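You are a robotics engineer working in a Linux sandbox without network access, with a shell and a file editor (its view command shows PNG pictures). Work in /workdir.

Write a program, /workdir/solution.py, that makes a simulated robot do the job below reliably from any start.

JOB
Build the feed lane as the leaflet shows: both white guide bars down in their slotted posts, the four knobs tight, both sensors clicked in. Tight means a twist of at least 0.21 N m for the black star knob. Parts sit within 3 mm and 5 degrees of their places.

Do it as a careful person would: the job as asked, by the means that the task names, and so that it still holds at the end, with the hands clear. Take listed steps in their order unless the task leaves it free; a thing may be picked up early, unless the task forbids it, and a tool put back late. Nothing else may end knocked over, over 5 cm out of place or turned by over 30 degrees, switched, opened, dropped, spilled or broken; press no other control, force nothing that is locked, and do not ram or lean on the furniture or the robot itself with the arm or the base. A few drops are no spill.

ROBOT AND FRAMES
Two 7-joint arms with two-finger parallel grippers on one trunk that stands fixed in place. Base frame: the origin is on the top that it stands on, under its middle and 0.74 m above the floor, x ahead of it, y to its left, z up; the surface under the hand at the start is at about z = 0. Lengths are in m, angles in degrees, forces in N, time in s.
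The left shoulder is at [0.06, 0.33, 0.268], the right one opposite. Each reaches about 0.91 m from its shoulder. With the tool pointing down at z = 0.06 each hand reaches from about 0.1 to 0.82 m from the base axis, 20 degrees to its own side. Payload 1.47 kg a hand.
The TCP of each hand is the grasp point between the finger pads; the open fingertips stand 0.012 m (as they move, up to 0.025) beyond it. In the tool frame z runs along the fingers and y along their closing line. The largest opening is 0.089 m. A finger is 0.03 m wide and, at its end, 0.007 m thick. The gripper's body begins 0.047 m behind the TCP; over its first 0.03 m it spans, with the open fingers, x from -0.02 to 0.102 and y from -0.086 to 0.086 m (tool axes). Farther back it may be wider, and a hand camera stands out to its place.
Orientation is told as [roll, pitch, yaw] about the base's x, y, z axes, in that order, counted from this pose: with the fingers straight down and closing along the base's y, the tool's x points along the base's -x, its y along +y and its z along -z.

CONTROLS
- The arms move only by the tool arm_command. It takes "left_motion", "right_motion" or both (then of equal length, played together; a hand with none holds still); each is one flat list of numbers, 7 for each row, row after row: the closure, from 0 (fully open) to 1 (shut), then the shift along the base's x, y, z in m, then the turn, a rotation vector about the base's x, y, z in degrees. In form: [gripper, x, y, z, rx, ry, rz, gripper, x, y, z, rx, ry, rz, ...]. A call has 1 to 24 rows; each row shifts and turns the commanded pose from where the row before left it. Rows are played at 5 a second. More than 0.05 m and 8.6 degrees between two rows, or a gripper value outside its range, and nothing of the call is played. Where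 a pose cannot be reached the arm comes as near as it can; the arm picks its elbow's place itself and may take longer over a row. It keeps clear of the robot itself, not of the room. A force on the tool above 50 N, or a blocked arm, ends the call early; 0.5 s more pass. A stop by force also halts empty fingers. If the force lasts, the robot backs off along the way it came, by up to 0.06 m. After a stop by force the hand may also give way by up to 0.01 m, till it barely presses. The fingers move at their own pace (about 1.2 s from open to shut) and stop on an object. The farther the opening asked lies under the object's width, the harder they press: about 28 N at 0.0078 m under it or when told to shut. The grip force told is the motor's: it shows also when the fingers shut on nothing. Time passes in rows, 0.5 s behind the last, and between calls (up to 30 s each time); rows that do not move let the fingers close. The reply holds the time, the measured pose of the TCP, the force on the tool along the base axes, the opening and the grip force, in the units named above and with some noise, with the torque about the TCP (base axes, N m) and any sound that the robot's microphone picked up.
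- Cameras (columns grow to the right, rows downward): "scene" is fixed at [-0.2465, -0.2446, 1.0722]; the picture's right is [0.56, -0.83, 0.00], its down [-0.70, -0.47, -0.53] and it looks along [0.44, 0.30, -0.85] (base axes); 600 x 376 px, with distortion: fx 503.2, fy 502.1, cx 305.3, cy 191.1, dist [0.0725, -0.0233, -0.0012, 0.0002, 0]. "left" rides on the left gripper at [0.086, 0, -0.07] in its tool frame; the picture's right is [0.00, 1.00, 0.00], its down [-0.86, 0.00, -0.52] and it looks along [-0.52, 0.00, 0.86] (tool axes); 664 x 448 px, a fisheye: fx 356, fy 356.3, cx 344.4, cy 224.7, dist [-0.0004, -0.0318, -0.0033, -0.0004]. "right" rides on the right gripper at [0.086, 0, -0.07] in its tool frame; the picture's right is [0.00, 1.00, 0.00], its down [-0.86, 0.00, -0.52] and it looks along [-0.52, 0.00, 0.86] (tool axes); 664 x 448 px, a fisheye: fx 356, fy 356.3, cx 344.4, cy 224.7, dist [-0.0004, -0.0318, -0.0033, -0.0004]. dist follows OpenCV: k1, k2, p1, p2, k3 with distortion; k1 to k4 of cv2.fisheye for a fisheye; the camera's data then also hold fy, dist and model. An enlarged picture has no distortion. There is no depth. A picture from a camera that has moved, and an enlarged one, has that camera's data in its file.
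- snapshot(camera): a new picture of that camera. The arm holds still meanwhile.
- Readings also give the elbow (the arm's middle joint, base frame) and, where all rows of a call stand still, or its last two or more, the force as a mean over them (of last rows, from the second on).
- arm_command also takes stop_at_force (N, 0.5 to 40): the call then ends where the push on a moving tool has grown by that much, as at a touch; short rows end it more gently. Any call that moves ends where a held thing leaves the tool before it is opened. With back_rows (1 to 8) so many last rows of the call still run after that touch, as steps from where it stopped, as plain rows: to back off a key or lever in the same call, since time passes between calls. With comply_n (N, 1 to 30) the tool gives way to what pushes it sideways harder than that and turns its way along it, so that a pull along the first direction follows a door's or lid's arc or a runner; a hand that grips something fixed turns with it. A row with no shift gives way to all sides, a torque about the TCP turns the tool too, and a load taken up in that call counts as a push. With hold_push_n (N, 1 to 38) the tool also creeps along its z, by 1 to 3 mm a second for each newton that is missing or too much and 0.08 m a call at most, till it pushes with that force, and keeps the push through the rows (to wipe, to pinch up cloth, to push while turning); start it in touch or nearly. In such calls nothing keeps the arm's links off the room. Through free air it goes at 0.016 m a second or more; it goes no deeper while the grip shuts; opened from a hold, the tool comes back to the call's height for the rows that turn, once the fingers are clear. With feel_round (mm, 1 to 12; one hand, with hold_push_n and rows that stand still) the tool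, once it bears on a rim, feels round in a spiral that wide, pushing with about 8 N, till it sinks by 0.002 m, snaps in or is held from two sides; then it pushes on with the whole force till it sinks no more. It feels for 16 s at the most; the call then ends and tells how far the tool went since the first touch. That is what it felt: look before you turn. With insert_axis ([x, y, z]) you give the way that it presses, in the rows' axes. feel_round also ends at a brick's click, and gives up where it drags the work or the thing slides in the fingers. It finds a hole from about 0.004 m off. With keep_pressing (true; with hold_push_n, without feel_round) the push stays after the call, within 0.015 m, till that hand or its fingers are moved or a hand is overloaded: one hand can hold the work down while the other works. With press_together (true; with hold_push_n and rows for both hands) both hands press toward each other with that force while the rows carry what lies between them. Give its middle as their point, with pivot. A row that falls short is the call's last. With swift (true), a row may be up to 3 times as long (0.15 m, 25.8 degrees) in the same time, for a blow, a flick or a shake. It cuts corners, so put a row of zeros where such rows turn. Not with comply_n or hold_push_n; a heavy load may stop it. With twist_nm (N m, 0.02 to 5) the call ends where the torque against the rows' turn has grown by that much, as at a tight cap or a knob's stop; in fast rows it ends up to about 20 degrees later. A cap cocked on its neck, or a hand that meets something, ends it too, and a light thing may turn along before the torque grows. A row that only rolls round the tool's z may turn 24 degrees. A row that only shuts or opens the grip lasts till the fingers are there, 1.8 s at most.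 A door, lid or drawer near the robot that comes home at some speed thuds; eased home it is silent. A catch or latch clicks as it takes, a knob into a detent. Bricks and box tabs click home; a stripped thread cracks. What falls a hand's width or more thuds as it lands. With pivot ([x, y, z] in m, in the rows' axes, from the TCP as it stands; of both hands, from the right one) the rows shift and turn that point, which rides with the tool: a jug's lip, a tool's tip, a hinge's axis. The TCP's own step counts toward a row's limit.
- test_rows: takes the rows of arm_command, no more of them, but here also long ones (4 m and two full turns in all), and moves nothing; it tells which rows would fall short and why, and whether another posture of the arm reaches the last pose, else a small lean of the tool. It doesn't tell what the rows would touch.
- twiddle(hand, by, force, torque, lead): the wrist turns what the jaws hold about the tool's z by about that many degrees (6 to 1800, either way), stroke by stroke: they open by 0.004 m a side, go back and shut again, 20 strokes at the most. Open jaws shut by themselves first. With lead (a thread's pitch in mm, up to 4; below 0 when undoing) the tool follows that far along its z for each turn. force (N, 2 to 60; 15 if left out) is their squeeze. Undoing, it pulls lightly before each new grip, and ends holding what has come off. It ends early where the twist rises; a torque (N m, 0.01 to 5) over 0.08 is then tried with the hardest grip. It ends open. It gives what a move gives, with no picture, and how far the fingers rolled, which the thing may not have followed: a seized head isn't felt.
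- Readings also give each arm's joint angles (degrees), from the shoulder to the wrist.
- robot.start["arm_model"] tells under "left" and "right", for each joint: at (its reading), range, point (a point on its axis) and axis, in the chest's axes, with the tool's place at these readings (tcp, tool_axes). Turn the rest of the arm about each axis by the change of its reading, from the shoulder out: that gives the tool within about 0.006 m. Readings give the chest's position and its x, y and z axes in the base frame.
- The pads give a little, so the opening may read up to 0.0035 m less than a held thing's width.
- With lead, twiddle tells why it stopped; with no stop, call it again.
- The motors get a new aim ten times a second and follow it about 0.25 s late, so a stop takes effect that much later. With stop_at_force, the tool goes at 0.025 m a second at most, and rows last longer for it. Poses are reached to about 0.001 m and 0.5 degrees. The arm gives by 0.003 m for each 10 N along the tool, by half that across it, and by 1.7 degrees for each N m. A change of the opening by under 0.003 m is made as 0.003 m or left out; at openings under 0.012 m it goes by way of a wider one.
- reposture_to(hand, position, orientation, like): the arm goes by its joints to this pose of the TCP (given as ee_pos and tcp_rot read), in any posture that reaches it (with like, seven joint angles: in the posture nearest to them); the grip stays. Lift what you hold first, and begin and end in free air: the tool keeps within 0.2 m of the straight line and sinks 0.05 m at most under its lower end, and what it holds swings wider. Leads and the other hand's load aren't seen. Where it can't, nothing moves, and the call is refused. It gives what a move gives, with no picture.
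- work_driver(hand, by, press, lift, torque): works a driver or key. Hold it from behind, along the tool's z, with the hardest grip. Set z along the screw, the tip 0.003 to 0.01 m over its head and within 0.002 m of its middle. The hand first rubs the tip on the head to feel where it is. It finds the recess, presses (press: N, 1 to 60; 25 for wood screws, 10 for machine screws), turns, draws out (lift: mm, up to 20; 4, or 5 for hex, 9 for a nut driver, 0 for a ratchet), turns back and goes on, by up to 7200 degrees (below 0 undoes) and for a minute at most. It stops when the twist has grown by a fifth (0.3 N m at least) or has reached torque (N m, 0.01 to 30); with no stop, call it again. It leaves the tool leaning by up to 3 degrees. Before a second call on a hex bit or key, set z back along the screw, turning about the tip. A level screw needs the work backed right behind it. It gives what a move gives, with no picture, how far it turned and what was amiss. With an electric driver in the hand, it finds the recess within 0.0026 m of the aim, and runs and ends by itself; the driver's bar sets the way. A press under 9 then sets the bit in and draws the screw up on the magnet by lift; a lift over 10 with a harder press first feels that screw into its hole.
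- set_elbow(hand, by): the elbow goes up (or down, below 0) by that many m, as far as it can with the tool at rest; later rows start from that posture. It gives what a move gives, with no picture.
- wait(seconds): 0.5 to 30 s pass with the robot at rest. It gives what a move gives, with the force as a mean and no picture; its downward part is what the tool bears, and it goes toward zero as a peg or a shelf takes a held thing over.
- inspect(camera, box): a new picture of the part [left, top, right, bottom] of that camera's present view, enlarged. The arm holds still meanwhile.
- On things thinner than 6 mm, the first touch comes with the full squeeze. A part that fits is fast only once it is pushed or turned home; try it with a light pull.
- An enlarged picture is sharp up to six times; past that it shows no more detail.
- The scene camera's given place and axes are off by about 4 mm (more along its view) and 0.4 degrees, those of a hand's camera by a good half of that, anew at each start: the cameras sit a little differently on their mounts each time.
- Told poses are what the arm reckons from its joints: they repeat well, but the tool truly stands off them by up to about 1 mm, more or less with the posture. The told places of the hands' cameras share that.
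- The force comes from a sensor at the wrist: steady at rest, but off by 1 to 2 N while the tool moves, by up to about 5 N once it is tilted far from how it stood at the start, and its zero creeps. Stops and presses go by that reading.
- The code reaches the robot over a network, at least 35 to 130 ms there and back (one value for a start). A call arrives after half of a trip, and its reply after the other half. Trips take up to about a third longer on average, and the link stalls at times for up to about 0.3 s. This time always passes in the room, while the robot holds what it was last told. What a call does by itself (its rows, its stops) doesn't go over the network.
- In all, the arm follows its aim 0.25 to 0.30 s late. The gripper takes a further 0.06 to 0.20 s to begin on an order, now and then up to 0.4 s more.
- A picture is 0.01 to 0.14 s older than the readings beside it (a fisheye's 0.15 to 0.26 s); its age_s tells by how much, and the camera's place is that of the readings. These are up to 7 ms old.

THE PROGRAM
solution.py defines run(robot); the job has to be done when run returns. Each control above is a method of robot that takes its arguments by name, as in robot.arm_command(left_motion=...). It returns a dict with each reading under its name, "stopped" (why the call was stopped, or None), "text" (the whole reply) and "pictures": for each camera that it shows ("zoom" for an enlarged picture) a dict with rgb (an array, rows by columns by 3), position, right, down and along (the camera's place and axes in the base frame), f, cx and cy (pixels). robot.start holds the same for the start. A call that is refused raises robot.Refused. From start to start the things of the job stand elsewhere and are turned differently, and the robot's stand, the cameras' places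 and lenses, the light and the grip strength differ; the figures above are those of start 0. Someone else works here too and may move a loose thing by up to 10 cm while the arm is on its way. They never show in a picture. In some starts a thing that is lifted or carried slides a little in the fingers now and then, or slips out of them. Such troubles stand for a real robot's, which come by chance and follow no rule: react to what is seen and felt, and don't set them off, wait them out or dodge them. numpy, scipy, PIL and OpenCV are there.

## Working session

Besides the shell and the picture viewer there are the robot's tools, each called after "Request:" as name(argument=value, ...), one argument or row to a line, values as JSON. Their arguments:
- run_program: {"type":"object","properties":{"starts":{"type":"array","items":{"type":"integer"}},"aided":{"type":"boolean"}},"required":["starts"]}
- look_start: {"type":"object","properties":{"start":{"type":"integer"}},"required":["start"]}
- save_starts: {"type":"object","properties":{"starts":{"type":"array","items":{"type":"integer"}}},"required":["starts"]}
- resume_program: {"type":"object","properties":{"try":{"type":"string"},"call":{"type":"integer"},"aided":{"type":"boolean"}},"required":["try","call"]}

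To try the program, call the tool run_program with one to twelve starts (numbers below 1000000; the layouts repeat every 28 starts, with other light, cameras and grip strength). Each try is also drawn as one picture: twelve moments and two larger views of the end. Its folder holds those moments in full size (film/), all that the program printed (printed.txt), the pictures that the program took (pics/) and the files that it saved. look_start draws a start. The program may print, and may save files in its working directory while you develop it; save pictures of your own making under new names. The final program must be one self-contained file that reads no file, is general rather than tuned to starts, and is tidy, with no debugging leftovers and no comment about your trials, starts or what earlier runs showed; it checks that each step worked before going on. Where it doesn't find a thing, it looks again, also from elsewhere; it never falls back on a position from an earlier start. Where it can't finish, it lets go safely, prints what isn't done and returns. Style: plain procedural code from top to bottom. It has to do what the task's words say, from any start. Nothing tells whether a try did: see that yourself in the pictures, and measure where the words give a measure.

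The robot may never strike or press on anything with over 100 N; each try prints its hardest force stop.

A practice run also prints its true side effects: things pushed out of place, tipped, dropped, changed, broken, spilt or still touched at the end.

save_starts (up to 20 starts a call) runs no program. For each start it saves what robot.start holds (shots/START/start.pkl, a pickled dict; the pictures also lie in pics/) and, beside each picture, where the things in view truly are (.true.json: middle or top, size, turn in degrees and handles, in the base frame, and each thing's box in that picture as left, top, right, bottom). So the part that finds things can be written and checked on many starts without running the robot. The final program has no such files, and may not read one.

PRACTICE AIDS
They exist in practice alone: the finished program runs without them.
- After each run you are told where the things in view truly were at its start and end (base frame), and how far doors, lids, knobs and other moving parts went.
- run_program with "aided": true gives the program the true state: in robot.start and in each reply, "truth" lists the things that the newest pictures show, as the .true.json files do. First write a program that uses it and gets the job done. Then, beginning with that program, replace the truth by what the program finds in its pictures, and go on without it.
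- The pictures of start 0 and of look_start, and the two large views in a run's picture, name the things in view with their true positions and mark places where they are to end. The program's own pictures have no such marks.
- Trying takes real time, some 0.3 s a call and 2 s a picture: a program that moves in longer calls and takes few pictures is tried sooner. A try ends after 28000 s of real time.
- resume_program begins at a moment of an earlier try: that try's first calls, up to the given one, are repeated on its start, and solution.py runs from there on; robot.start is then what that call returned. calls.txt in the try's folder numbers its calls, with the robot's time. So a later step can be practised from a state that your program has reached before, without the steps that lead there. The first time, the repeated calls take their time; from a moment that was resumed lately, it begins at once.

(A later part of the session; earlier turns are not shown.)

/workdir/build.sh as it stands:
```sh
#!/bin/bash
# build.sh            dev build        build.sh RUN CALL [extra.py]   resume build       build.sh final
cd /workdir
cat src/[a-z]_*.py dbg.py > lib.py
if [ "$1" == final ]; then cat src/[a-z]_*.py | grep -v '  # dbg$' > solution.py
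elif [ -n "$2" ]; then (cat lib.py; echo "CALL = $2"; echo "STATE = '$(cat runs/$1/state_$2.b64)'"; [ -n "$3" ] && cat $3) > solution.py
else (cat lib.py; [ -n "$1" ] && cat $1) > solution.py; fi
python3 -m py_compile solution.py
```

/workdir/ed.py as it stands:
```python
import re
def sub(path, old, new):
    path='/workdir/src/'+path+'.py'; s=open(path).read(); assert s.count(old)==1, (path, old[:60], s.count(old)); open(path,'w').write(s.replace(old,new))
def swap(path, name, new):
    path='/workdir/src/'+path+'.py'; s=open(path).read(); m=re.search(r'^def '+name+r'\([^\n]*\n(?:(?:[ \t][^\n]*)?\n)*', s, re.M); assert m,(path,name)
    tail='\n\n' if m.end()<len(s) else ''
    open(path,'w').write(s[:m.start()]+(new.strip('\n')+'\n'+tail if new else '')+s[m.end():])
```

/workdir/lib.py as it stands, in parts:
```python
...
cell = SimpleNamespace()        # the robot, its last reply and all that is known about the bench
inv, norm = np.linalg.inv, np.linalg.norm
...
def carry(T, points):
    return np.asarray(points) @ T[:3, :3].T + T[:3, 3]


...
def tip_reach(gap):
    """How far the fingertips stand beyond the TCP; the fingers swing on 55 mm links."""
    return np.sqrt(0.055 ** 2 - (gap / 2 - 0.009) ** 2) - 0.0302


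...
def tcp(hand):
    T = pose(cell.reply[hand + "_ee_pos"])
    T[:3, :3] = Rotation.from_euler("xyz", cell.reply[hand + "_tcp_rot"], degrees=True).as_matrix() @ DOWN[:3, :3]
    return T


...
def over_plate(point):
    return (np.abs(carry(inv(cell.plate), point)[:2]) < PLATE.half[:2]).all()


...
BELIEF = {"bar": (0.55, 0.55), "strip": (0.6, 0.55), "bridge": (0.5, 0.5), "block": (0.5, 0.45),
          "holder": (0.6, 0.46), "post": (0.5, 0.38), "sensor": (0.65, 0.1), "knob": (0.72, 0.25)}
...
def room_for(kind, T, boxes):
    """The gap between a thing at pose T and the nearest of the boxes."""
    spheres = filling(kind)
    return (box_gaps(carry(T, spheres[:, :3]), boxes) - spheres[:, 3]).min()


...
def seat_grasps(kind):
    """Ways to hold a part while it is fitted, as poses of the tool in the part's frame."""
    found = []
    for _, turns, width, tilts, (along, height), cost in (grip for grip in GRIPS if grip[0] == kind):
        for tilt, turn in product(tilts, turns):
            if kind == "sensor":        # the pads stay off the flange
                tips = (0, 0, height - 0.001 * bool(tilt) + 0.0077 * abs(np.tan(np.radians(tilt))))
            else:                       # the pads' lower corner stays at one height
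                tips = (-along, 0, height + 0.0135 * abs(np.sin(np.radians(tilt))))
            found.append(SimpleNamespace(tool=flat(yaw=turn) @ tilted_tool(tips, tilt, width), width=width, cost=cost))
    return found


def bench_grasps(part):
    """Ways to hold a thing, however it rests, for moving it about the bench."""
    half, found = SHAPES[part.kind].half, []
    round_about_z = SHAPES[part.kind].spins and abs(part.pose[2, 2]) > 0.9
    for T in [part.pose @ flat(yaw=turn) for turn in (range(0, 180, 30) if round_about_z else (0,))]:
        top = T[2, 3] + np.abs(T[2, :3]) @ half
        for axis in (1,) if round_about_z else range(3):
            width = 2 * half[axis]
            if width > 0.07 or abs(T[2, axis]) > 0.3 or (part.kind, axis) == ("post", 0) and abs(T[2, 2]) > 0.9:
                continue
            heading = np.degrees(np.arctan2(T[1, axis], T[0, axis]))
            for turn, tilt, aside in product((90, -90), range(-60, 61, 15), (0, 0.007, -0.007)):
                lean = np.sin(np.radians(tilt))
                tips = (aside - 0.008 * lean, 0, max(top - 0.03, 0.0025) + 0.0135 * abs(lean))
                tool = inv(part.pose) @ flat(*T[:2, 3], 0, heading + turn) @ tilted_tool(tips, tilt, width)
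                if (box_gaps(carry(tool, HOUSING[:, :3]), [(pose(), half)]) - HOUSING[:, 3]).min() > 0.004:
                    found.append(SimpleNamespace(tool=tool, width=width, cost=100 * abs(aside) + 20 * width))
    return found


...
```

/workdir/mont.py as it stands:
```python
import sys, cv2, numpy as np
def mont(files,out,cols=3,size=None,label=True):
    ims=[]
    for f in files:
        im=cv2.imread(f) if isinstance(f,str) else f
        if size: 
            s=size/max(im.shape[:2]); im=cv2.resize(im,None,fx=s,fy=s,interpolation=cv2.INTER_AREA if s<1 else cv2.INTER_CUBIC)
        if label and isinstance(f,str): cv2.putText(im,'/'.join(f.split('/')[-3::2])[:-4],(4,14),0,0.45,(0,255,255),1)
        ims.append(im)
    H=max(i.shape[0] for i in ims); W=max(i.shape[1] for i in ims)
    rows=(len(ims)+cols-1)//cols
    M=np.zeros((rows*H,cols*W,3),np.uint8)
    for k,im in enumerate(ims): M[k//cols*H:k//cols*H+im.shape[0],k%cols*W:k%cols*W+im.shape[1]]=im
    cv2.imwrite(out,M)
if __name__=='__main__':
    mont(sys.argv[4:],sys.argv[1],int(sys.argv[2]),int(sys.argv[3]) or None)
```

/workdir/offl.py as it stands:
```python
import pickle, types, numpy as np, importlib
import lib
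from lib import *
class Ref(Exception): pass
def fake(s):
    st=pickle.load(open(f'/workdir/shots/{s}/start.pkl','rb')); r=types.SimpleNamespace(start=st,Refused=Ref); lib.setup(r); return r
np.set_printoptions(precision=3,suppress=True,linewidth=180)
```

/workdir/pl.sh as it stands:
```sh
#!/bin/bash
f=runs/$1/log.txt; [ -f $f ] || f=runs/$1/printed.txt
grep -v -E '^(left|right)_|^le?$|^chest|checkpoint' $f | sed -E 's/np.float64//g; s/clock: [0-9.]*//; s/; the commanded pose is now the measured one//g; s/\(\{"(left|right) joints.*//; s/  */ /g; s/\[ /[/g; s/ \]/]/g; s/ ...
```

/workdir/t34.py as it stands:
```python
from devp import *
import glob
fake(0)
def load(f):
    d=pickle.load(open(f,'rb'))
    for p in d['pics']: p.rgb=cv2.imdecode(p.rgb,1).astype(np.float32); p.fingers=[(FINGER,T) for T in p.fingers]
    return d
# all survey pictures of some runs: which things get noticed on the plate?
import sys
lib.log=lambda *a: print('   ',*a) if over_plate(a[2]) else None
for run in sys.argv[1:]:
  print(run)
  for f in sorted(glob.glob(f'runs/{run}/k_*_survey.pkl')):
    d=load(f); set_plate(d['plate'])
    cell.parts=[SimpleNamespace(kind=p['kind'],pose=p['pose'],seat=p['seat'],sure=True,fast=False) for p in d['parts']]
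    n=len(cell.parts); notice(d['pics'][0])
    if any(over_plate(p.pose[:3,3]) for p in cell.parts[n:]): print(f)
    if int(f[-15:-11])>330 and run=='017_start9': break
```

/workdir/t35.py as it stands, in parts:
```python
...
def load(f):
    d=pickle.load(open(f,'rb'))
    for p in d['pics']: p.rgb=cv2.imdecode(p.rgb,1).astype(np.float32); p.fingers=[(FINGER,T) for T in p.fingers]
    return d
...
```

```bash
cd /workdir; python3 - <<'E'
from ed import *
sub('g_parts','''                if fit.support > BELIEF[kind][1] and max(fit.doubt[:2]) < 0.0012 and \\
                        room_for(kind, fit.pose, boxes + cell.fixed) > (-0.008 if over_plate(T[:3, 3]) else -0.004):''','''                most_doubt, most_overlap = (0.002, 0.008) if over_plate(T[:3, 3]) else (0.0012, 0.004)
                if fit.support > BELIEF[kind][1] and max(fit.doubt[:2]) < most_doubt and \\
                        room_for(kind, fit.pose, boxes + cell.fixed) > -most_overlap:''')
sub('h_plan','''        top = T[2, 3] + np.abs(T[2, :3]) @ half
''','''        top = T[2, 3] + np.abs(T[2, :3]) @ half
        height = max(top - 0.03, max(2 * T[2, 3] - top, 0) + 0.0025)
''')
sub('h_plan','max(top - 0.03, 0.0025) + 0.0135','height + 0.0135')
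E
./build.sh; cp -r src bak/src_21; (OMP_NUM_THREADS=1 timeout 560 python3 t34.py 017_start9 018_start1 018_start11 018_start2 018_start7 > o1.txt 2>&1 &  OMP_NUM_THREADS=1 timeout 560 python3 t34.py 018_start4 018_start5 018_start6 018_start12 018_start13 018_start37 017_start8 017_start3 > o2.txt 2>&1; wait); cat o1.txt o2.txt | cut -c1-150 | tr '\n' ';' | cut -c1-1500
```

```text
017_start9;    new block [ 0.282 -0.115  0.041] 0.9327354431152344 0.7825149157364713;runs/017_start9/k_0215_survey.pkl;    new block [ 0.282 -0.116  0.041] 0.8871845602989197 0.7063023750180437;runs/017_start9/k_0218_survey.pkl;    new block [ 0.283 -0.117  0.042] 0.6456641554832458 0.8028563178283644;runs/017_start9/k_0221_survey.pkl;    new block [ 0.283 -0.115  0.042] 0.6885794401168823 0.8415239337244835;runs/017_start9/k_0224_survey.pkl;    new block [ 0.283 -0.116  0.04 ] 0.9297820925712585 0.7109863061424713;runs/017_start9/k_0227_survey.pkl;    new block [ 0.282 -0.115  0.041] 0.9142743349075317 0.6939635097382265;runs/017_start9/k_0313_survey.pkl;    new block [ 0.284 -0.116  0.039] 0.771002471446991 0.6974990800081236;runs/017_start9/k_0323_survey.pkl;    new block [ 0.283 -0.117  0.041] 0.7982989549636841 0.7069105961495633;    new post [ 0.219 -0.078  0.073] 0.7039362788200378 0.4335316791194717;runs/017_start9/k_0326_survey.pkl;018_start1;018_start11;018_start2;018_start7;018_start4;018_start5;018_start6;018_start12;018_start13;018_start37;017_start8;017_start3;
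```

Request:
run_program(
  starts=[6,12,13,7,28,1,14,15,16,17,18,19],
)

```text
start 6: the program ran to its end; ended at 541 s after 311 calls; force stops 0; side effects: none; picture: runs/021_start6/film.png
truly, at the start (base frame, m): green slide strip middle [0.385, -0.24, 0.008], turned -91.0 degrees; white guide bar middle [0.372, 0.022, 0.05], turned 3.0 degrees; blue bridge middle [0.355, 0.107, 0.006], turned 103.0 degrees; green slide strip middle [0.458, -0.245, 0.008], turned -81.0 degrees; white guide bar middle [0.402, -0.521, 0.05], turned -2.0 degrees; blue bridge middle [0.138, -0.483, 0.006], turned -11.0 degrees; slotted post middle [0.53, 0.132, 0.052], turned -47.0 degrees; slotted post middle [0.38, 0.2, 0.052], turned 18.0 degrees; slotted post middle [0.423, -0.74, 0.052], turned -133.0 degrees; slotted post middle [0.503, -0.603, 0.052], turned 105.0 degrees; red stop block middle [0.461, -0.06, 0.028], turned 48.0 degrees; orange sensor middle [0.335, -0.589, 0.013], turned 133.0 degrees; orange sensor middle [0.295, -0.68, 0.013], turned -157.0 degrees; black star knob middle [0.083, 0.07, 0.012], turned 116.0 degrees; black star knob middle [0.421, 0.266, 0.012], turned 54.0 degrees; black star knob middle [0.09, -0.669, 0.012], turned 177.0 degrees
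truly, at the end (base frame, m): green slide strip middle [0.386, -0.229, 0.008], turned -89.0 degrees; white guide bar middle [0.372, 0.022, 0.05], turned 3.0 degrees; blue bridge middle [0.355, 0.107, 0.006], turned 103.0 degrees; green slide strip middle [0.306, -0.25, 0.019], turned -90.0 degrees; white guide bar middle [0.402, -0.521, 0.05], turned -2.0 degrees; blue bridge middle [0.138, -0.483, 0.006], turned -11.0 degrees; slotted post middle [0.53, 0.132, 0.052], turned -47.0 degrees; slotted post middle [0.38, 0.2, 0.052], turned 18.0 degrees; slotted post middle [0.423, -0.74, 0.052], turned -133.0 degrees; slotted post middle [0.503, -0.603, 0.052], turned 105.0 degrees; red stop block middle [0.461, -0.06, 0.028], turned 48.0 degrees; orange sensor middle [0.335, -0.589, 0.013], turned 133.0 degrees; orange sensor middle [0.295, -0.68, 0.013], turned -157.0 degrees; black star knob middle [0.083, 0.07, 0.012], turned 116.0 degrees; black star knob middle [0.421, 0.266, 0.012], turned 54.0 degrees; black star knob middle [0.09, -0.669, 0.012], turned 177.0 degrees
2 said; 311 calls; 307:Stopped: not every strip could be fitted. ['311:Not fitted: 1 of 2 strips, 1 of 1 blocks, 4 of 4 posts, 2 of 2 bars, 2 of 2 bridges, 4 of 4 knobs, 2 of 2 sensors.']

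start 12: the program ran to its end; ended at 1860 s after 825 calls; force stops 0; side effects: none; picture: runs/021_start12/film.png
truly, at the start (base frame, m): green slide strip middle [0.39, 0.018, 0.008], turned -91.0 degrees; white guide bar middle [0.33, 0.258, 0.05], turned -16.0 degrees; blue bridge middle [0.574, 0.303, 0.006], turned -4.0 degrees; green slide strip middle [0.451, -0.054, 0.008], turned -82.0 degrees; white guide bar middle [0.421, -0.311, 0.05], turned -6.0 degrees; blue bridge middle [0.433, -0.377, 0.006], turned -89.0 degrees; slotted post middle [0.082, 0.104, 0.052], turned -166.0 degrees; slotted post middle [0.038, 0.202, 0.052], turned -50.0 degrees; slotted post middle [0.141, -0.089, 0.052], turned -35.0 degrees; slotted post middle [0.055, -0.151, 0.052], turned 135.0 degrees; red stop block middle [0.155, 0.015, 0.028], turned -95.0 degrees; orange sensor middle [0.414, -0.552, 0.013], turned -47.0 degrees; orange sensor middle [0.276, -0.435, 0.013], turned 175.0 degrees; black star knob middle [0.415, 0.361, 0.012], turned -29.0 degrees; black star knob middle [0.294, 0.35, 0.012], turned 50.0 degrees; black star knob middle [0.184, -0.249, 0.012], turned -94.0 degrees
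truly, at the end (base frame, m): green slide strip middle [0.265, -0.05, 0.019], turned -90.0 degrees; white guide bar middle [0.234, -0.051, 0.066], turned -90.0 degrees; blue bridge middle [0.285, 0.116, 0.122], turned -90.0 degrees; green slide strip middle [0.306, -0.05, 0.019], turned -90.0 degrees; white guide bar middle [0.338, -0.051, 0.066], turned -90.0 degrees; blue bridge middle [0.285, -0.216, 0.122], turned -89.0 degrees; slotted post middle [0.337, 0.109, 0.063], turned 91.0 degrees; slotted post middle [0.233, 0.109, 0.063], turned 90.0 degrees; slotted post middle [0.234, -0.209, 0.063], turned -90.0 degrees; slotted post middle [0.337, -0.209, 0.063], turned -90.0 degrees; red stop block middle [0.286, -0.215, 0.039], turned -90.0 degrees; orange sensor middle [0.285, 0.116, 0.131], turned 89.0 degrees; orange sensor middle [0.285, -0.216, 0.131], turned 84.0 degrees; black star knob middle [0.233, 0.116, 0.14], turned -55.0 degrees; black star knob middle [0.337, 0.116, 0.14], turned 5.0 degrees; black star knob middle [0.233, -0.216, 0.14], turned -116.0 degrees
5 said; 825 calls; 126:Trouble: the fingers met something on the way to the strip. | 143:Trouble: the fingers met something on the way to the strip. | 159:Trouble: the fingers met something on the way to the strip. | 175:Trouble: the fingers met something on the way to the strip. ['825:The feed lane is built.']

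start 13: the program ran to its end; ended at 2766 s after 829 calls; force stops 0; side effects: none; picture: runs/021_start13/film.png
truly, at the start (base frame, m): green slide strip middle [0.395, -0.112, 0.008], turned -96.0 degrees; white guide bar middle [0.314, 0.081, 0.05], turned -4.0 degrees; blue bridge middle [0.077, 0.129, 0.006], turned 128.0 degrees; green slide strip middle [0.457, -0.159, 0.008], turned 87.0 degrees; white guide bar middle [0.28, -0.395, 0.05], turned 3.0 degrees; blue bridge middle [0.438, -0.555, 0.006], turned 7.0 degrees; slotted post middle [0.276, 0.276, 0.052], turned 118.0 degrees; slotted post middle [0.172, -0.015, 0.052], turned 12.0 degrees; slotted post middle [0.246, -0.481, 0.052], turned 53.0 degrees; slotted post middle [0.169, -0.149, 0.052], turned -104.0 degrees; red stop block middle [0.537, 0.151, 0.028], turned 119.0 degrees; orange sensor middle [0.17, -0.319, 0.013], turned 136.0 degrees; orange sensor middle [0.369, -0.554, 0.013], turned 82.0 degrees; black star knob middle [0.479, 0.23, 0.012], turned 33.0 degrees; black star knob middle [0.218, 0.197, 0.012], turned 107.0 degrees; black star knob middle [0.349, -0.452, 0.012], turned 44.0 degrees
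truly, at the end (base frame, m): green slide strip middle [0.305, -0.15, 0.019], turned -90.0 degrees; white guide bar middle [0.338, -0.15, 0.066], turned -90.0 degrees; blue bridge middle [0.285, 0.016, 0.122], turned 90.0 degrees; green slide strip middle [0.265, -0.154, 0.022], turned 90.0 degrees; white guide bar middle [0.234, -0.15, 0.066], turned -90.0 degrees; blue bridge middle [0.286, -0.316, 0.122], turned 90.0 degrees; slotted post middle [0.337, 0.009, 0.063], turned 90.0 degrees; slotted post middle [0.233, 0.009, 0.063], turned 90.0 degrees; slotted post middle [0.233, -0.309, 0.063], turned -91.0 degrees; slotted post middle [0.338, -0.309, 0.063], turned -90.0 degrees; red stop block middle [0.285, -0.315, 0.039], turned 90.0 degrees; orange sensor middle [0.15, -0.283, 0.013], turned 115.0 degrees; orange sensor middle [0.286, -0.316, 0.131], turned -78.0 degrees; black star knob middle [0.337, 0.016, 0.14], turned 9.0 degrees; black star knob middle [0.233, 0.016, 0.14], turned 77.0 degrees; black star knob middle [0.337, -0.316, 0.14], turned 24.0 degrees
31 said; 829 calls; 206:Trouble: the arm cannot make the planned move. | 213:Trouble: the arm cannot make the planned move. | 217:Trouble: the arm cannot make the planned move. | 222:Trouble: the arm cannot make the planned move. | 226:Trouble: the arm cannot make the planned move. | 231:Trouble: the arm cannot make th ['829:Not fitted: 1 of 2 sensors.']

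start 7: the program ran to its end; ended at 2651 s after 873 calls; force stops 0; side effects: none; picture: runs/021_start7/film.png
truly, at the start (base frame, m): green slide strip middle [0.394, -0.225, 0.008], turned -91.0 degrees; white guide bar middle [0.329, -0.026, 0.05], turned -8.0 degrees; blue bridge middle [0.438, 0.109, 0.006], turned -99.0 degrees; green slide strip middle [0.469, -0.256, 0.008], turned -89.0 degrees; white guide bar middle [0.366, -0.537, 0.05], turned -1.0 degrees; blue bridge middle [0.421, -0.642, 0.006], turned 91.0 degrees; slotted post middle [0.143, 0.089, 0.052], turned -34.0 degrees; slotted post middle [0.247, 0.235, 0.052], turned -4.0 degrees; slotted post middle [0.271, -0.647, 0.052], turned -96.0 degrees; slotted post middle [0.566, -0.625, 0.052], turned 173.0 degrees; red stop block middle [0.269, 0.053, 0.028], turned -18.0 degrees; orange sensor middle [0.041, -0.443, 0.013], turned 113.0 degrees; orange sensor middle [0.188, -0.405, 0.013], turned -147.0 degrees; black star knob middle [0.233, 0.166, 0.012], turned 36.0 degrees; black star knob middle [0.487, 0.188, 0.012], turned 61.0 degrees; black star knob middle [0.437, -0.723, 0.012], turned -104.0 degrees
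truly, at the end (base frame, m): green slide strip middle [0.305, -0.25, 0.019], turned -90.0 degrees; white guide bar middle [0.337, -0.249, 0.066], turned -90.0 degrees; blue bridge middle [0.284, -0.084, 0.122], turned -90.0 degrees; green slide strip middle [0.265, -0.249, 0.019], turned -90.0 degrees; white guide bar middle [0.233, -0.252, 0.066], turned -90.0 degrees; blue bridge middle [0.285, -0.416, 0.122], turned 90.0 degrees; slotted post middle [0.233, -0.091, 0.063], turned 90.0 degrees; slotted post middle [0.337, -0.091, 0.063], turned 90.0 degrees; slotted post middle [0.233, -0.41, 0.063], turned -90.0 degrees; slotted post middle [0.337, -0.409, 0.063], turned -89.0 degrees; red stop block middle [0.286, -0.415, 0.039], turned -90.0 degrees; orange sensor middle [0.284, -0.084, 0.131], turned -169.0 degrees; orange sensor middle [0.188, -0.347, 0.013], turned -166.0 degrees; black star knob middle [0.233, -0.084, 0.14], turned 11.0 degrees; black star knob middle [0.337, -0.084, 0.14], turned 28.0 degrees; black star knob middle [0.233, -0.416, 0.14], turned -123.0 degrees
23 said; 873 calls; 191:Trouble: there is no room round the sensor. | 219:Trouble: the arm cannot make the planned move. | 227:Trouble: the arm cannot make the planned move. | 232:Trouble: the arm cannot make the planned move. | 240:Trouble: the arm cannot make the planned move. | 248:Trouble: the arm cannot make the p ['873:Not fitted: 1 of 2 sensors.']

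start 28: the program ran to its end; ended at 1910 s after 866 calls; force stops 0; side effects: none; picture: runs/021_start28/film.png
truly, at the start (base frame, m): green slide strip middle [0.367, 0.18, 0.008], turned -90.0 degrees; white guide bar middle [0.233, 0.433, 0.05], turned 2.0 degrees; blue bridge middle [0.428, 0.612, 0.006], turned 104.0 degrees; green slide strip middle [0.417, 0.207, 0.008], turned -85.0 degrees; white guide bar middle [0.269, -0.054, 0.05], turned -8.0 degrees; blue bridge middle [0.494, -0.204, 0.006], turned 174.0 degrees; slotted post middle [0.112, 0.492, 0.052], turned -124.0 degrees; slotted post middle [0.395, 0.532, 0.052], turned -27.0 degrees; slotted post middle [0.264, -0.287, 0.052], turned -108.0 degrees; slotted post middle [0.123, 0.104, 0.052], turned -118.0 degrees; red stop block middle [0.293, 0.515, 0.028], turned 156.0 degrees; orange sensor middle [0.098, -0.124, 0.013], turned -19.0 degrees; orange sensor middle [0.37, -0.177, 0.013], turned -68.0 degrees; black star knob middle [0.015, 0.475, 0.012], turned 2.0 degrees; black star knob middle [0.216, 0.593, 0.012], turned -120.0 degrees; black star knob middle [0.093, 0.027, 0.012], turned 155.0 degrees
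truly, at the end (base frame, m): green slide strip middle [0.255, 0.2, 0.019], turned -90.0 degrees; white guide bar middle [0.182, 0.2, 0.066], turned -90.0 degrees; blue bridge middle [0.235, 0.366, 0.122], turned 90.0 degrees; green slide strip middle [0.215, 0.2, 0.019], turned -90.0 degrees; white guide bar middle [0.288, 0.199, 0.066], turned -90.0 degrees; blue bridge middle [0.235, 0.035, 0.122], turned 90.0 degrees; slotted post middle [0.287, 0.359, 0.063], turned 90.0 degrees; slotted post middle [0.182, 0.359, 0.063], turned 90.0 degrees; slotted post middle [0.183, 0.041, 0.063], turned -89.0 degrees; red stop block middle [0.235, 0.035, 0.039], turned 90.0 degrees; orange sensor middle [0.235, 0.366, 0.131], turned 102.0 degrees; orange sensor middle [0.235, 0.035, 0.131], turned 0.0 degrees; black star knob middle [0.287, 0.366, 0.14], turned -24.0 degrees; black star knob middle [0.183, 0.366, 0.14], turned -109.0 degrees; black star knob middle [0.183, 0.034, 0.14], turned -165.0 degrees
3 said; 866 calls; 257:Trouble: the post is not where it was seen. | 587:Trouble: the arm did not take the planned posture. ['866:The feed lane is built.']

start 1: the program ran to its end; ended at 2063 s after 1118 calls; force stops 0; side effects: none; picture: runs/021_start1/film.png
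truly, at the start (base frame, m): green slide strip middle [0.4, -0.147, 0.008], turned -96.0 degrees; white guide bar middle [0.369, 0.126, 0.05], turned 8.0 degrees; blue bridge middle [0.387, 0.205, 0.006], turned 83.0 degrees; green slide strip middle [0.478, -0.057, 0.008], turned -97.0 degrees; white guide bar middle [0.426, -0.392, 0.05], turned 0.0 degrees; blue bridge middle [0.513, -0.476, 0.006], turned 121.0 degrees; slotted post middle [0.124, 0.228, 0.052], turned -6.0 degrees; slotted post middle [0.486, 0.337, 0.052], turned 127.0 degrees; slotted post middle [0.029, -0.448, 0.052], turned -156.0 degrees; slotted post middle [0.296, -0.507, 0.052], turned -23.0 degrees; red stop block middle [0.436, 0.276, 0.028], turned -83.0 degrees; orange sensor middle [0.276, -0.591, 0.013], turned 108.0 degrees; orange sensor middle [0.47, -0.308, 0.032], turned 87.0 degrees; black star knob middle [0.096, -0.032, 0.012], turned -161.0 degrees; black star knob middle [0.194, 0.207, 0.012], turned -68.0 degrees; black star knob middle [0.174, -0.461, 0.012], turned 167.0 degrees
truly, at the end (base frame, m): green slide strip middle [0.265, -0.148, 0.022], turned -90.0 degrees; white guide bar middle [0.337, -0.15, 0.066], turned 90.0 degrees; blue bridge middle [0.286, 0.016, 0.122], turned 90.0 degrees; green slide strip middle [0.305, -0.15, 0.019], turned -90.0 degrees; white guide bar middle [0.233, -0.151, 0.066], turned 90.0 degrees; blue bridge middle [0.285, -0.315, 0.122], turned 90.0 degrees; slotted post middle [0.233, 0.01, 0.063], turned 90.0 degrees; slotted post middle [0.337, -0.309, 0.063], turned -90.0 degrees; slotted post middle [0.337, 0.008, 0.063], turned 90.0 degrees; slotted post middle [0.233, -0.309, 0.063], turned -90.0 degrees; red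 stop block middle [0.285, -0.315, 0.039], turned -90.0 degrees; orange sensor middle [0.276, -0.591, 0.013], turned 108.0 degrees; orange sensor middle [0.47, -0.308, 0.032], turned 87.0 degrees; black star knob middle [0.233, 0.016, 0.14], turned -97.0 degrees; black star knob middle [0.175, 0.217, 0.014], turned -102.0 degrees; black star knob middle [0.337, -0.316, 0.14], turned 119.0 degrees
6 said; 1118 calls; 217:Trouble: the fingers met something on the way to the bridge. | 276:Trouble: the post is not where it was seen. | 584:Trouble: stopped in row 4 (left hand): the held thing left the too | 810:Trouble: stopped in row 7 (right hand): the held thing left the to | 1113:Stopped: no further knob is to b ['1118:Not fitted: 1 of 4 knobs, 2 of 2 sensors.']

start 14: the program ran to its end; ended at 1882 s after 966 calls; force stops 0; side effects: none; picture: runs/021_start14/film.png
truly, at the start (base frame, m): green slide strip middle [0.39, -0.24, 0.008], turned -87.0 degrees; white guide bar middle [0.292, 0.007, 0.05], turned -1.0 degrees; blue bridge middle [0.471, 0.145, 0.006], turned 11.0 degrees; green slide strip middle [0.454, -0.259, 0.008], turned -84.0 degrees; white guide bar middle [0.341, -0.51, 0.05], turned 0.0 degrees; blue bridge middle [0.182, -0.726, 0.006], turned -109.0 degrees; slotted post middle [0.149, -0.193, 0.052], turned 26.0 degrees; slotted post middle [0.074, -0.176, 0.052], turned -71.0 degrees; slotted post middle [0.111, -0.49, 0.052], turned -156.0 degrees; slotted post middle [0.376, -0.595, 0.052], turned -131.0 degrees; red stop block middle [0.174, -0.26, 0.028], turned -49.0 degrees; orange sensor middle [0.546, -0.535, 0.013], turned 46.0 degrees; orange sensor middle [0.349, -0.467, 0.013], turned -12.0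 degrees; black star knob middle [0.406, -0.059, 0.012], turned -42.0 degrees; black star knob middle [0.103, 0.009, 0.012], turned -178.0 degrees; black star knob middle [0.436, -0.679, 0.012], turned 17.0 degrees
truly, at the end (base frame, m): green slide strip middle [0.305, -0.25, 0.019], turned -90.0 degrees; white guide bar middle [0.337, -0.249, 0.066], turned -90.0 degrees; blue bridge middle [0.286, -0.084, 0.122], turned 90.0 degrees; green slide strip middle [0.265, -0.25, 0.019], turned -90.0 degrees; white guide bar middle [0.233, -0.248, 0.066], turned -90.0 degrees; blue bridge middle [0.286, -0.416, 0.122], turned -90.0 degrees; slotted post middle [0.233, -0.09, 0.063], turned 90.0 degrees; slotted post middle [0.337, -0.091, 0.063], turned 90.0 degrees; slotted post middle [0.337, -0.409, 0.063], turned -89.0 degrees; slotted post middle [0.233, -0.408, 0.063], turned -90.0 degrees; red stop block middle [0.285, -0.415, 0.039], turned -90.0 degrees; orange sensor middle [0.546, -0.535, 0.013], turned 46.0 degrees; black star knob middle [0.233, -0.084, 0.14], turned -61.0 degrees; black star knob middle [0.035, -0.057, 0.014], turned 35.0 degrees; black star knob middle [0.337, -0.416, 0.14], turned -11.0 degrees; black star knob middle [0.233, -0.416, 0.14], turned 86.0 degrees
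5 said; 966 calls; 122:Trouble: the fingers met something on the way to the strip. | 369:Trouble: the arm did not take the planned posture. | 700:Trouble: stopped in row 10 (left hand): the held thing left the to | 961:Stopped: no further knob is to be seen. ['966:Not fitted: 1 of 4 knobs, 2 of 2 sensors.']

start 15: the program ran to its end; ended at 2078 s after 1138 calls; force stops 0; side effects: none; picture: runs/021_start15/film.png
truly, at the start (base frame, m): green slide strip middle [0.401, -0.224, 0.008], turned -95.0 degrees; white guide bar middle [0.416, 0.033, 0.05], turned -5.0 degrees; blue bridge middle [0.629, 0.151, 0.006], turned -56.0 degrees; green slide strip middle [0.45, -0.271, 0.008], turned 88.0 degrees; white guide bar middle [0.39, -0.494, 0.05], turned -2.0 degrees; blue bridge middle [0.475, -0.624, 0.006], turned 170.0 degrees; slotted post middle [0.4, 0.163, 0.052], turned 179.0 degrees; slotted post middle [0.093, 0.152, 0.052], turned -81.0 degrees; slotted post middle [0.153, -0.628, 0.052], turned -133.0 degrees; slotted post middle [0.255, -0.568, 0.052], turned -35.0 degrees; red stop block middle [0.254, 0.101, 0.028], turned -99.0 degrees; orange sensor middle [0.28, -0.684, 0.013], turned 46.0 degrees; orange sensor middle [0.381, -0.434, 0.013], turned 3.0 degrees; black star knob middle [0.186, -0.056, 0.012], turned 53.0 degrees; black star knob middle [0.2, 0.174, 0.012], turned -113.0 degrees; black star knob middle [0.35, -0.724, 0.012], turned -49.0 degrees
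truly, at the end (base frame, m): green slide strip middle [0.265, -0.249, 0.019], turned -90.0 degrees; white guide bar middle [0.234, -0.251, 0.066], turned -90.0 degrees; blue bridge middle [0.286, -0.084, 0.122], turned -90.0 degrees; green slide strip middle [0.306, -0.259, 0.023], turned 90.0 degrees; white guide bar middle [0.338, -0.251, 0.066], turned -90.0 degrees; blue bridge middle [0.286, -0.416, 0.122], turned 89.0 degrees; slotted post middle [0.234, -0.091, 0.063], turned 90.0 degrees; slotted post middle [0.337, -0.091, 0.063], turned 91.0 degrees; slotted post middle [0.337, -0.409, 0.063], turned -91.0 degrees; slotted post middle [0.234, -0.409, 0.063], turned -91.0 degrees; red stop block middle [0.286, -0.415, 0.039], turned -90.0 degrees; orange sensor middle [0.28, -0.684, 0.013], turned 46.0 degrees; orange sensor middle [0.381, -0.434, 0.013], turned 3.0 degrees; black star knob middle [0.309, 0.019, 0.014], turned -114.0 degrees; black star knob middle [0.233, -0.084, 0.14], turned -134.0 degrees; black star knob middle [0.337, -0.416, 0.14], turned -78.0 degrees
8 said; 1138 calls; 126:Trouble: stopped in row 5 (right hand): the held thing left the to | 154:Trouble: the fingers met something on the way to the strip. | 223:Trouble: the strip does not sit right. | 256:Trouble: the strip does not sit right. | 347:Trouble: stopped in row 9 (right hand): the held thing left the to  ['1138:Not fitted: 1 of 4 knobs, 2 of 2 sensors.']

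start 16: the program ran to its end; ended at 622 s after 216 calls; force stops 0; side effects: none; picture: runs/021_start16/film.png
truly, at the start (base frame, m): green slide strip middle [0.383, 0.146, 0.008], turned -87.0 degrees; white guide bar middle [0.316, 0.426, 0.05], turned 7.0 degrees; blue bridge middle [0.574, 0.472, 0.006], turned 147.0 degrees; green slide strip middle [0.45, 0.226, 0.008], turned -91.0 degrees; white guide bar middle [0.35, -0.105, 0.05], turned 0.0 degrees; blue bridge middle [0.309, -0.219, 0.006], turned -143.0 degrees; slotted post middle [0.152, 0.577, 0.052], turned -23.0 degrees; slotted post middle [0.171, 0.255, 0.052], turned -130.0 degrees; slotted post middle [0.132, 0.11, 0.052], turned 74.0 degrees; slotted post middle [0.113, 0.021, 0.052], turned 139.0 degrees; red stop block middle [0.267, 0.54, 0.028], turned 148.0 degrees; orange sensor middle [0.163, -0.043, 0.013], turned 17.0 degrees; orange sensor middle [0.556, -0.161, 0.013], turned 159.0 degrees; black star knob middle [0.046, 0.422, 0.012], turned 155.0 degrees; black star knob middle [0.262, 0.605, 0.012], turned -137.0 degrees; black star knob middle [0.507, -0.246, 0.012], turned -53.0 degrees
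truly, at the end (base frame, m): green slide strip middle [0.385, 0.128, 0.008], turned -88.0 degrees; white guide bar middle [0.316, 0.426, 0.05], turned 7.0 degrees; blue bridge middle [0.574, 0.472, 0.006], turned 147.0 degrees; green slide strip middle [0.305, 0.15, 0.019], turned -90.0 degrees; white guide bar middle [0.35, -0.105, 0.05], turned 0.0 degrees; blue bridge middle [0.309, -0.219, 0.006], turned -143.0 degrees; slotted post middle [0.152, 0.577, 0.052], turned -23.0 degrees; slotted post middle [0.415, -0.194, 0.052], turned -180.0 degrees; slotted post middle [0.132, 0.11, 0.052], turned 74.0 degrees; slotted post middle [0.113, 0.021, 0.052], turned 139.0 degrees; red stop block middle [0.267, 0.54, 0.028], turned 148.0 degrees; orange sensor middle [0.163, -0.043, 0.013], turned 17.0 degrees; orange sensor middle [0.556, -0.161, 0.013], turned 159.0 degrees; black star knob middle [0.046, 0.422, 0.012], turned 155.0 degrees; black star knob middle [0.262, 0.605, 0.012], turned -137.0 degrees; black star knob middle [0.507, -0.246, 0.012], turned -53.0 degrees
12 said; 216 calls; 192:Trouble: the post is not where it was seen. | 194:Trouble: no strip can be reached. | 196:Trouble: no strip can be reached. | 198:Trouble: no strip can be reached. | 200:Trouble: no strip can be reached. | 202:Trouble: no strip can be reached. | 204:Trouble: no strip can be reached. | 206:Troubl ['216:Not fitted: 1 of 2 strips, 1 of 1 blocks, 4 of 4 posts, 2 of 2 bars, 2 of 2 bridges, 4 of 4 knobs, 2 of 2 sensors.']

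start 17: the program ran to its end; ended at 421 s after 258 calls; force stops 0; side effects: none; picture: runs/021_start17/film.png
truly, at the start (base frame, m): green slide strip middle [0.4, 0.055, 0.008], turned -89.0 degrees; white guide bar middle [0.349, 0.312, 0.05], turned 3.0 degrees; blue bridge middle [0.504, 0.483, 0.006], turned 163.0 degrees; green slide strip middle [0.47, 0.091, 0.008], turned -84.0 degrees; white guide bar middle [0.351, -0.211, 0.05], turned -1.0 degrees; blue bridge middle [0.588, -0.26, 0.006], turned -87.0 degrees; slotted post middle [0.23, 0.376, 0.052], turned 163.0 degrees; slotted post middle [0.3, 0.445, 0.052], turned 110.0 degrees; slotted post middle [0.336, -0.498, 0.052], turned -56.0 degrees; slotted post middle [0.05, -0.185, 0.052], turned 45.0 degrees; red stop block middle [0.396, 0.242, 0.028], turned 120.0 degrees; orange sensor middle [0.388, -0.099, 0.013], turned -100.0 degrees; orange sensor middle [0.398, -0.166, 0.013], turned 14.0 degrees; black star knob middle [0.156, 0.179, 0.012], turned 77.0 degrees; black star knob middle [0.358, 0.418, 0.012], turned -118.0 degrees; black star knob middle [0.271, -0.276, 0.012], turned 80.0 degrees
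truly, at the end (base frame, m): green slide strip middle [0.305, 0.05, 0.019], turned -90.0 degrees; white guide bar middle [0.349, 0.312, 0.05], turned 3.0 degrees; blue bridge middle [0.504, 0.483, 0.006], turned 163.0 degrees; green slide strip middle [0.265, 0.051, 0.019], turned -90.0 degrees; white guide bar middle [0.351, -0.211, 0.05], turned -1.0 degrees; blue bridge middle [0.588, -0.26, 0.006], turned -87.0 degrees; slotted post middle [0.23, 0.376, 0.052], turned 163.0 degrees; slotted post middle [0.3, 0.445, 0.052], turned 110.0 degrees; slotted post middle [0.337, -0.109, 0.063], turned -90.0 degrees; slotted post middle [0.009, -0.104, 0.017], turned 14.0 degrees; red stop block middle [0.286, -0.115, 0.039], turned 90.0 degrees; orange sensor middle [0.388, -0.099, 0.013], turned -100.0 degrees; orange sensor middle [0.398, -0.166, 0.013], turned 14.0 degrees; black star knob middle [0.156, 0.179, 0.012], turned 77.0 degrees; black star knob middle [0.358, 0.418, 0.012], turned -118.0 degrees; black star knob middle [0.271, -0.276, 0.012], turned 80.0 degrees
8 said; 258 calls; 219:Trouble: the arm did not take the planned posture. | 239:Trouble: no clear way for the arm. | 240:Trouble: no clear way for the arm. | 241:Trouble: no clear way for the arm. | 242:Trouble: no clear way for the arm. | 243:Trouble: no clear way for the arm. | 243:Stopped: the hands could not be ma ['258:Not fitted: 3 of 4 posts, 2 of 2 bars, 2 of 2 bridges, 4 of 4 knobs, 2 of 2 sensors.']

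start 18: the program ran to its end; ended at 1813 s after 767 calls; force stops 0; side effects: none; picture: runs/021_start18/film.png
truly, at the start (base frame, m): green slide strip middle [0.125, -0.146, 0.008], turned 114.0 degrees; white guide bar middle [0.355, -0.004, 0.05], turned 3.0 degrees; blue bridge middle [0.451, 0.067, 0.006], turned -95.0 degrees; green slide strip middle [0.418, -0.258, 0.008], turned -96.0 degrees; white guide bar middle [0.35, -0.505, 0.05], turned 0.0 degrees; blue bridge middle [0.633, -0.579, 0.006], turned 135.0 degrees; slotted post middle [0.419, 0.141, 0.052], turned 3.0 degrees; slotted post middle [0.214, 0.106, 0.052], turned -24.0 degrees; slotted post middle [0.251, -0.565, 0.052], turned 161.0 degrees; slotted post middle [0.067, -0.523, 0.052], turned -53.0 degrees; red stop block middle [0.414, -0.093, 0.028], turned 14.0 degrees; orange sensor middle [0.201, -0.635, 0.013], turned -105.0 degrees; orange sensor middle [0.401, -0.559, 0.013], turned 35.0 degrees; black star knob middle [0.034, -0.089, 0.012], turned 7.0 degrees; black star knob middle [0.34, 0.095, 0.012], turned -153.0 degrees; black star knob middle [0.434, -0.691, 0.012], turned 36.0 degrees
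truly, at the end (base frame, m): green slide strip middle [0.305, -0.25, 0.019], turned -90.0 degrees; white guide bar middle [0.337, -0.248, 0.066], turned 90.0 degrees; blue bridge middle [0.285, -0.083, 0.122], turned -90.0 degrees; green slide strip middle [0.266, -0.249, 0.019], turned -90.0 degrees; white guide bar middle [0.232, -0.251, 0.066], turned 90.0 degrees; blue bridge middle [0.286, -0.416, 0.122], turned 90.0 degrees; slotted post middle [0.337, -0.091, 0.063], turned 90.0 degrees; slotted post middle [0.233, -0.091, 0.063], turned 90.0 degrees; slotted post middle [0.233, -0.409, 0.063], turned -90.0 degrees; slotted post middle [0.336, -0.409, 0.063], turned -90.0 degrees; red stop block middle [0.286, -0.415, 0.039], turned 90.0 degrees; orange sensor middle [0.286, -0.416, 0.131], turned 81.0 degrees; orange sensor middle [0.285, -0.083, 0.131], turned 88.0 degrees; black star knob middle [0.233, -0.084, 0.14], turned 71.0 degrees; black star knob middle [0.337, -0.084, 0.14], turned 179.0 degrees; black star knob middle [0.233, -0.416, 0.14], turned 12.0 degrees
1 said; 767 calls;  ['767:The feed lane is built.']

start 19: the program ran to its end; ended at 2078 s after 935 calls; force stops 0; side effects: none; picture: runs/021_start19/film.png
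truly, at the start (base frame, m): green slide strip middle [0.384, 0.177, 0.008], turned -88.0 degrees; white guide bar middle [0.298, 0.389, 0.05], turned 4.0 degrees; blue bridge middle [0.486, 0.454, 0.006], turned -88.0 degrees; green slide strip middle [0.44, 0.223, 0.008], turned -83.0 degrees; white guide bar middle [0.321, -0.103, 0.05], turned 4.0 degrees; blue bridge middle [0.418, -0.174, 0.006], turned -95.0 degrees; slotted post middle [0.374, 0.583, 0.052], turned 10.0 degrees; slotted post middle [0.247, 0.453, 0.052], turned -149.0 degrees; slotted post middle [0.352, -0.257, 0.052], turned 166.0 degrees; slotted post middle [0.578, -0.129, 0.052], turned 64.0 degrees; red stop block middle [0.499, 0.541, 0.028], turned 105.0 degrees; orange sensor middle [0.445, 0.065, 0.013], turned 11.0 degrees; orange sensor middle [0.407, -0.335, 0.013], turned 165.0 degrees; black star knob middle [0.277, 0.636, 0.012], turned -133.0 degrees; black star knob middle [0.157, 0.612, 0.012], turned -146.0 degrees; black star knob middle [0.2, -0.321, 0.012], turned 0.0 degrees
truly, at the end (base frame, m): green slide strip middle [0.305, 0.15, 0.019], turned -90.0 degrees; white guide bar middle [0.234, 0.149, 0.066], turned 90.0 degrees; blue bridge middle [0.286, 0.317, 0.122], turned -90.0 degrees; green slide strip middle [0.265, 0.15, 0.019], turned -90.0 degrees; white guide bar middle [0.337, 0.15, 0.066], turned 90.0 degrees; blue bridge middle [0.285, -0.015, 0.122], turned -90.0 degrees; slotted post middle [0.233, 0.309, 0.063], turned 91.0 degrees; slotted post middle [0.337, 0.309, 0.063], turned 91.0 degrees; slotted post middle [0.337, -0.009, 0.063], turned -90.0 degrees; slotted post middle [0.233, -0.009, 0.063], turned -90.0 degrees; red stop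 block middle [0.285, -0.015, 0.039], turned 90.0 degrees; orange sensor middle [0.286, 0.317, 0.131], turned -81.0 degrees; orange sensor middle [0.285, -0.015, 0.131], turned 92.0 degrees; black star knob middle [0.233, 0.316, 0.14], turned -155.0 degrees; black star knob middle [0.337, 0.316, 0.14], turned -173.0 degrees; black star knob middle [0.337, -0.016, 0.14], turned -21.0 degrees
3 said; 935 calls; 246:Trouble: there is no room round the strip. | 509:Trouble: stopped in row 4 (right hand): the held thing left the to ['935:The feed lane is built.']
```

```bash
cd /workdir; W=170 ./pl.sh 021_start6 | grep -v -E '\] new |mount' | sed -n 8,24p; echo; W=170 ./pl.sh 021_start16 | grep -v -E '\] new |mount' | sed -n 10,20p; echo;  W=170 ./pl.sh 021_start12 | grep -v -E '\] new |mount' | sed -n 10,38p
```

```text
[105 150s] in hand [.968 -.645 .472] [.064 -1.011 .12] [.577 .575] [.544 .701 .316]
[105 150s] base [-.454 .418 .152] [.027 -.002 .042] .687 [.097 .105 .116]
[107 154s] sank -1.169 [-.5 .2 .9]
[108 155s] pressed 5 [-1.59 .1 4.36] 
[108 155s] at [.544 -.335 -1.269]
[117 162s] base [-.6 -.03 .039] [-.029 -.013 -.03] .624 [.07 .18 .237]
[117 162s] base [-.608 .973 -.395] [.035 .037 .041] .655 [.146 .171 .259]
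[117 162s] seat strip [.629 -.661 -.045] [.01 -1.52 -.03] .746 [.119 .159 .208]
[117 162s] push strip right [.384 -.238 .008] [.021 .025 .] .0 1.138
[123 180s] pushed False [21.88 25.43 -.36] [0 -.1 .2]
[129 187s] push strip right [.386 -.237 .008] [.021 .025 -.] .0 1.078
[135 205s] pushed False [21.57 25.06 -.27] [.1 -.2 .]
[141 212s] push strip right [.384 -.237 .008] [.021 .025 .] .0 1.079
[146 228s] pushed False [21.95 24.74 .15] [0 .1 -.1]
[152 235s] push strip right [.386 -.231 .008] [.021 .025 -.] .0 .957
[157 250s] pushed False [21.77 25.09 -.57] [.2 -.3 -.3]
[163 256s] push strip right [.388 -.216 .008] [.021 -.025 .] .0 1.173

[102 158s] sank -.411 [-.5 .2 .8]
[103 159s] pressed 5 [-.39 -.07 2.15] 
[103 159s] at [.68 -.289 -.811]
[112 167s] base [.135 .084 .532] [-.013 -.014 -.056] .627 [.071 .171 .256]
[112 167s] base [.117 -.03 .548] [-.049 .058 -.112] .696 [.158 .193 .282]
[112 167s] seat strip [.379 -.093 -.236] [-.17 -1.66 .02] .697 [.123 .202 .216]
[112 167s] push strip left [.383 .144 .008] [.021 -.025 .] .0 1.243
[118 185s] pushed False [21.4 -25.57 -.42] [-.2 0 -.2]
[124 192s] push strip left [.384 .136 .008] [.021 -.025 .] .0 1.062
[129 207s] pushed False [21.96 -25.36 -.76] [-.1 -.2 -.3]
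[135 214s] push strip left [.384 .134 .008] [.021 -.025 -.] .0 .976

[94 133s] sank -.063 [.1 -.3 .9]
[95 134s] pressed 5 [-.8 -.25 3.3] 
[95 134s] at [.464 .16 -.463]
[104 143s] base [-.276 .072 -.01] [-.029 -.018 -.004] .675 [.07 .112 .245]
[104 143s] base [-.354 .26 .199] [-.054 .064 -.1] .687 [.162 .162 .297]
[104 143s] seat strip [.709 -.17 -.146] [-.155 -1.421 .054] .699 [.123 .164 .215]
[104 143s] push strip right [.389 .018 .008] [.015 .03 -.] .0 .0
[110 159s] pushed False [15.27 29.43 -.19] [.2 -.9 .2]
[117 169s] plan strip right [.392 .039 .008] 0 .09 .0
[122 177s] locate strip [1.68 -.37 -.46] [-.007 0 -.027] .823 [.731 .872] [.368 .131 .795]
[124 179s] locate strip [.582 .105 -.101] [.133 0 .053] .752 [.459 .845] [.125 .053 .361]
[126 183s] Trouble: the fingers met something on the way to the strip.
[134 196s] plan strip left [.392 .039 .008] 0 .069 .0
[139 201s] locate strip [.793 .052 -.449] [-.019 0 -.01] .83 [.782 .874] [.361 .129 .793]
[141 204s] locate strip [.799 .107 -.085] [.101 -.003 .063] .765 [.458 .86] [.122 .053 .356]
[143 207s] Trouble: the fingers met something on the way to the strip.
[150 216s] plan strip right [.392 .039 .008] 0 .004 .0
[155 223s] locate strip [1.321 -.681 -.572] [-.016 .001 -.103] .801 [.697 .866] [.37 .13 .816]
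[157 225s] locate strip [1.072 .142 .085] [.131 -.002 .109] .765 [.468 .854] [.125 .053 .358]
[159 229s] Trouble: the fingers met something on the way to the strip.
[167 242s] plan strip left [.392 .04 .008] 0 .12 .0
[171 246s] locate strip [.496 -.262 -.4] [-.014 0 -.016] .836 [.79 .874] [.36 .129 .79]
[173 249s] locate strip [.622 .592 -.547] [.084 -.007 .092] .756 [.457 .849] [.12 .053 .356]
[175 253s] Trouble: the fingers met something on the way to the strip.
[182 262s] push strip left [.392 .039 .008] [.021 -.025 -.] .0 .524
[188 276s] pushed False [21.18 -24.83 -.16] [-.1 -.3 .]
[199 290s] plan strip left [.395 .02 .008] 0 .051 .556
[206 302s] locate strip [1.337 1.318 .09] [-.011 -0 -.173] .823 [.709 .872] [.366 .128 .797]
[208 304s] locate strip [-1.188 -.488 .597] [-.004 .002 .053] .776 [.506 .841] [.099 .053 .349]
```

```bash
cd /workdir; cat > t36.py <<'E'
from devp import *
fake(0)
def tc(r,h):
    cell.reply=r; return tcp(h)
for run,ns in (('021_start12',(126,143,159,175)),('021_start14',(122,)),('021_start15',(154,)),('021_start1',(217,))):
    C={c[0]:c for c in pickle.load(open(f'runs/{run}/calls.pkl','rb'))}
    for n in ns:
        _,name,k,r=C[n]; h='left' if 'left_motion' in k else 'right'; T=tc(r,h); g=r[h+'_finger_gap']
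        import glob
        f=sorted(x for x in glob.glob(f'runs/{run}/k_*_locate.pkl') if int(x[-15:-11])<n)[-1]; d=pickle.load(open(f,'rb'))
        tips=carry(T,[(0,s*g/2,tip_reach(g)) for s in (1,-1)])
        print(run,n,h,'gap',g,'tips',tips.ravel()*1000,'F',r[h+'_wrist_force'],'plate',d['plate'][:2,3],'tool in part',carry(inv(d['T']),T[:3,3])*1000,r['stopped'][:60])
E
python3 t36.py; W=170 ./pl.sh 021_start19 | grep -v -E '\] new |mount' | sed -n 17,60p | grep -E 'push|plan|Trou|relay|grip'
```

```text
021_start12 126 right gap 0.0259 tips [379.85    1.15    8.442 405.748   1.422   8.442] F [-0.3, -0.5, 1.1] plate [ 0.285 -0.05 ] tool in part [-40.052  -0.435  25.815] stopped in row 9 (right hand): the force on the tool changed
021_start12 143 left gap 0.0259 tips [379.008   0.339   8.365 404.905   0.746   8.319] F [-0.5, -0.4, -0.1] plate [ 0.285 -0.05 ] tool in part [-40.342   0.014  25.642] stopped in row 9 (left hand): the force on the tool changed 
021_start12 159 right gap 0.0259 tips [379.708   1.021   8.365 405.607   1.292   8.319] F [-0.2, -0.6, 1.1] plate [ 0.285 -0.05 ] tool in part [-40.159  -0.154  25.553] stopped in row 10 (right hand): the force on the tool change
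021_start12 175 left gap 0.0256 tips [379.659   0.276   8.454 405.255   0.723   8.409] F [-0.2, -0.3, 0.4] plate [ 0.285 -0.05 ] tool in part [-40.257  -0.594  26.218] stopped in row 10 (left hand): the force on the tool changed
021_start14 122 right gap 0.0259 tips [ 379.82  -279.588    9.794  405.672 -278.018    9.838] F [-0.1, -0.7, 0.7] plate [ 0.285 -0.249] tool in part [-46.669   0.073  26.968] stopped in row 9 (right hand): the force on the tool changed
021_start15 154 right gap 0.036 tips [ 421.95  -185.639   10.641  386.056 -182.877   10.641] F [-0.3, -0.3, 1.1] plate [ 0.286 -0.25 ] tool in part [40.006 -0.158 26.789] stopped in row 9 (right hand): the force on the tool changed
021_start1 217 left gap 0.0519 tips [385.233 231.037  27.607 379.267 179.484  28.15 ] F [0.4, 0.9, 2.2] plate [ 0.284 -0.15 ] tool in part [-0.107  5.683 43.653] stopped in row 6 (left hand): the force on the tool changed 
[122 179s] pushed False [21.39 -25.87 -.27] [.1 .2 .4]
[128 186s] push strip left [.384 .174 .008] [.021 -.025 .] 20.0 .275
[134 206s] pushed False [21.81 -25.55 1.18] [.1 1.1 2.8]
[140 215s] push strip left [.386 .162 .008] [.021 -.025 -.] .0 1.169
[146 233s] pushed False [21.35 -25.12 -.46] [.3 -.1 .2]
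[152 240s] push strip left [.387 .162 .008] [.008 .033 .] .0 1.14
[157 256s] pushed False [8.26 33.34 -.36] [.4 -.4 .5]
[163 263s] push strip left [.387 .189 .008] [.021 -.025 .] .0 1.196
[168 277s] pushed False [21.73 -24.97 .05] [.5 .1 .1]
[174 284s] push strip left [.387 .188 .008] [.021 -.025 .] .0 1.39
[179 299s] pushed False [21.82 -25.62 -.34] [.3 0 .4]
[185 306s] push strip left [.387 .184 .008] [.021 -.025 .] .0 1.462
[190 320s] pushed False [21.39 -25.24 -.04] [.4 -.1 .4]
[196 327s] push strip left [.386 .18 .008] [.021 -.025 .] 20.0 .285
[201 342s] pushed False [21.48 -25.28 .21] [.6 -.3 .3]
[207 349s] push strip left [.386 .178 .008] [.021 -.025 -.] 20.0 .377
[212 363s] pushed False [21.68 -25.75 .37] [.6 1 1.2]
[218 370s] push strip left [.388 .163 .008] [.008 .033 .] .0 1.181
[224 390s] pushed False [8.43 33.27 .37] [.4 -.3 .6]
[230 396s] push strip left [.389 .191 .008] [.008 -.033 -.] 20.0 .0
[236 414s] pushed False [8.4 -33.51 .77] [.4 .6 1.3]
[242 421s] plan strip left [.392 .162 .008] 1 .049 .809
[246 426s] Trouble: there is no room round the strip.
[248 430s] push strip left [.391 .162 .007] [.008 -.033 -.] .0 .957
[254 446s] pushed False [8.31 -33.49 .22] [.7 -.1 .5]
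[260 452s] plan strip right [.393 .133 .008] 1 .045 .0
[273 472s] grip 17.9 [.189 -.077 -.637] [-.02 0 .53]
[295 498s] plan block left [.498 .541 .027] 0 .001 .0
[306 514s] grip 22.1 [-.196 -.089 .073] [.55 -.12 .56]
```

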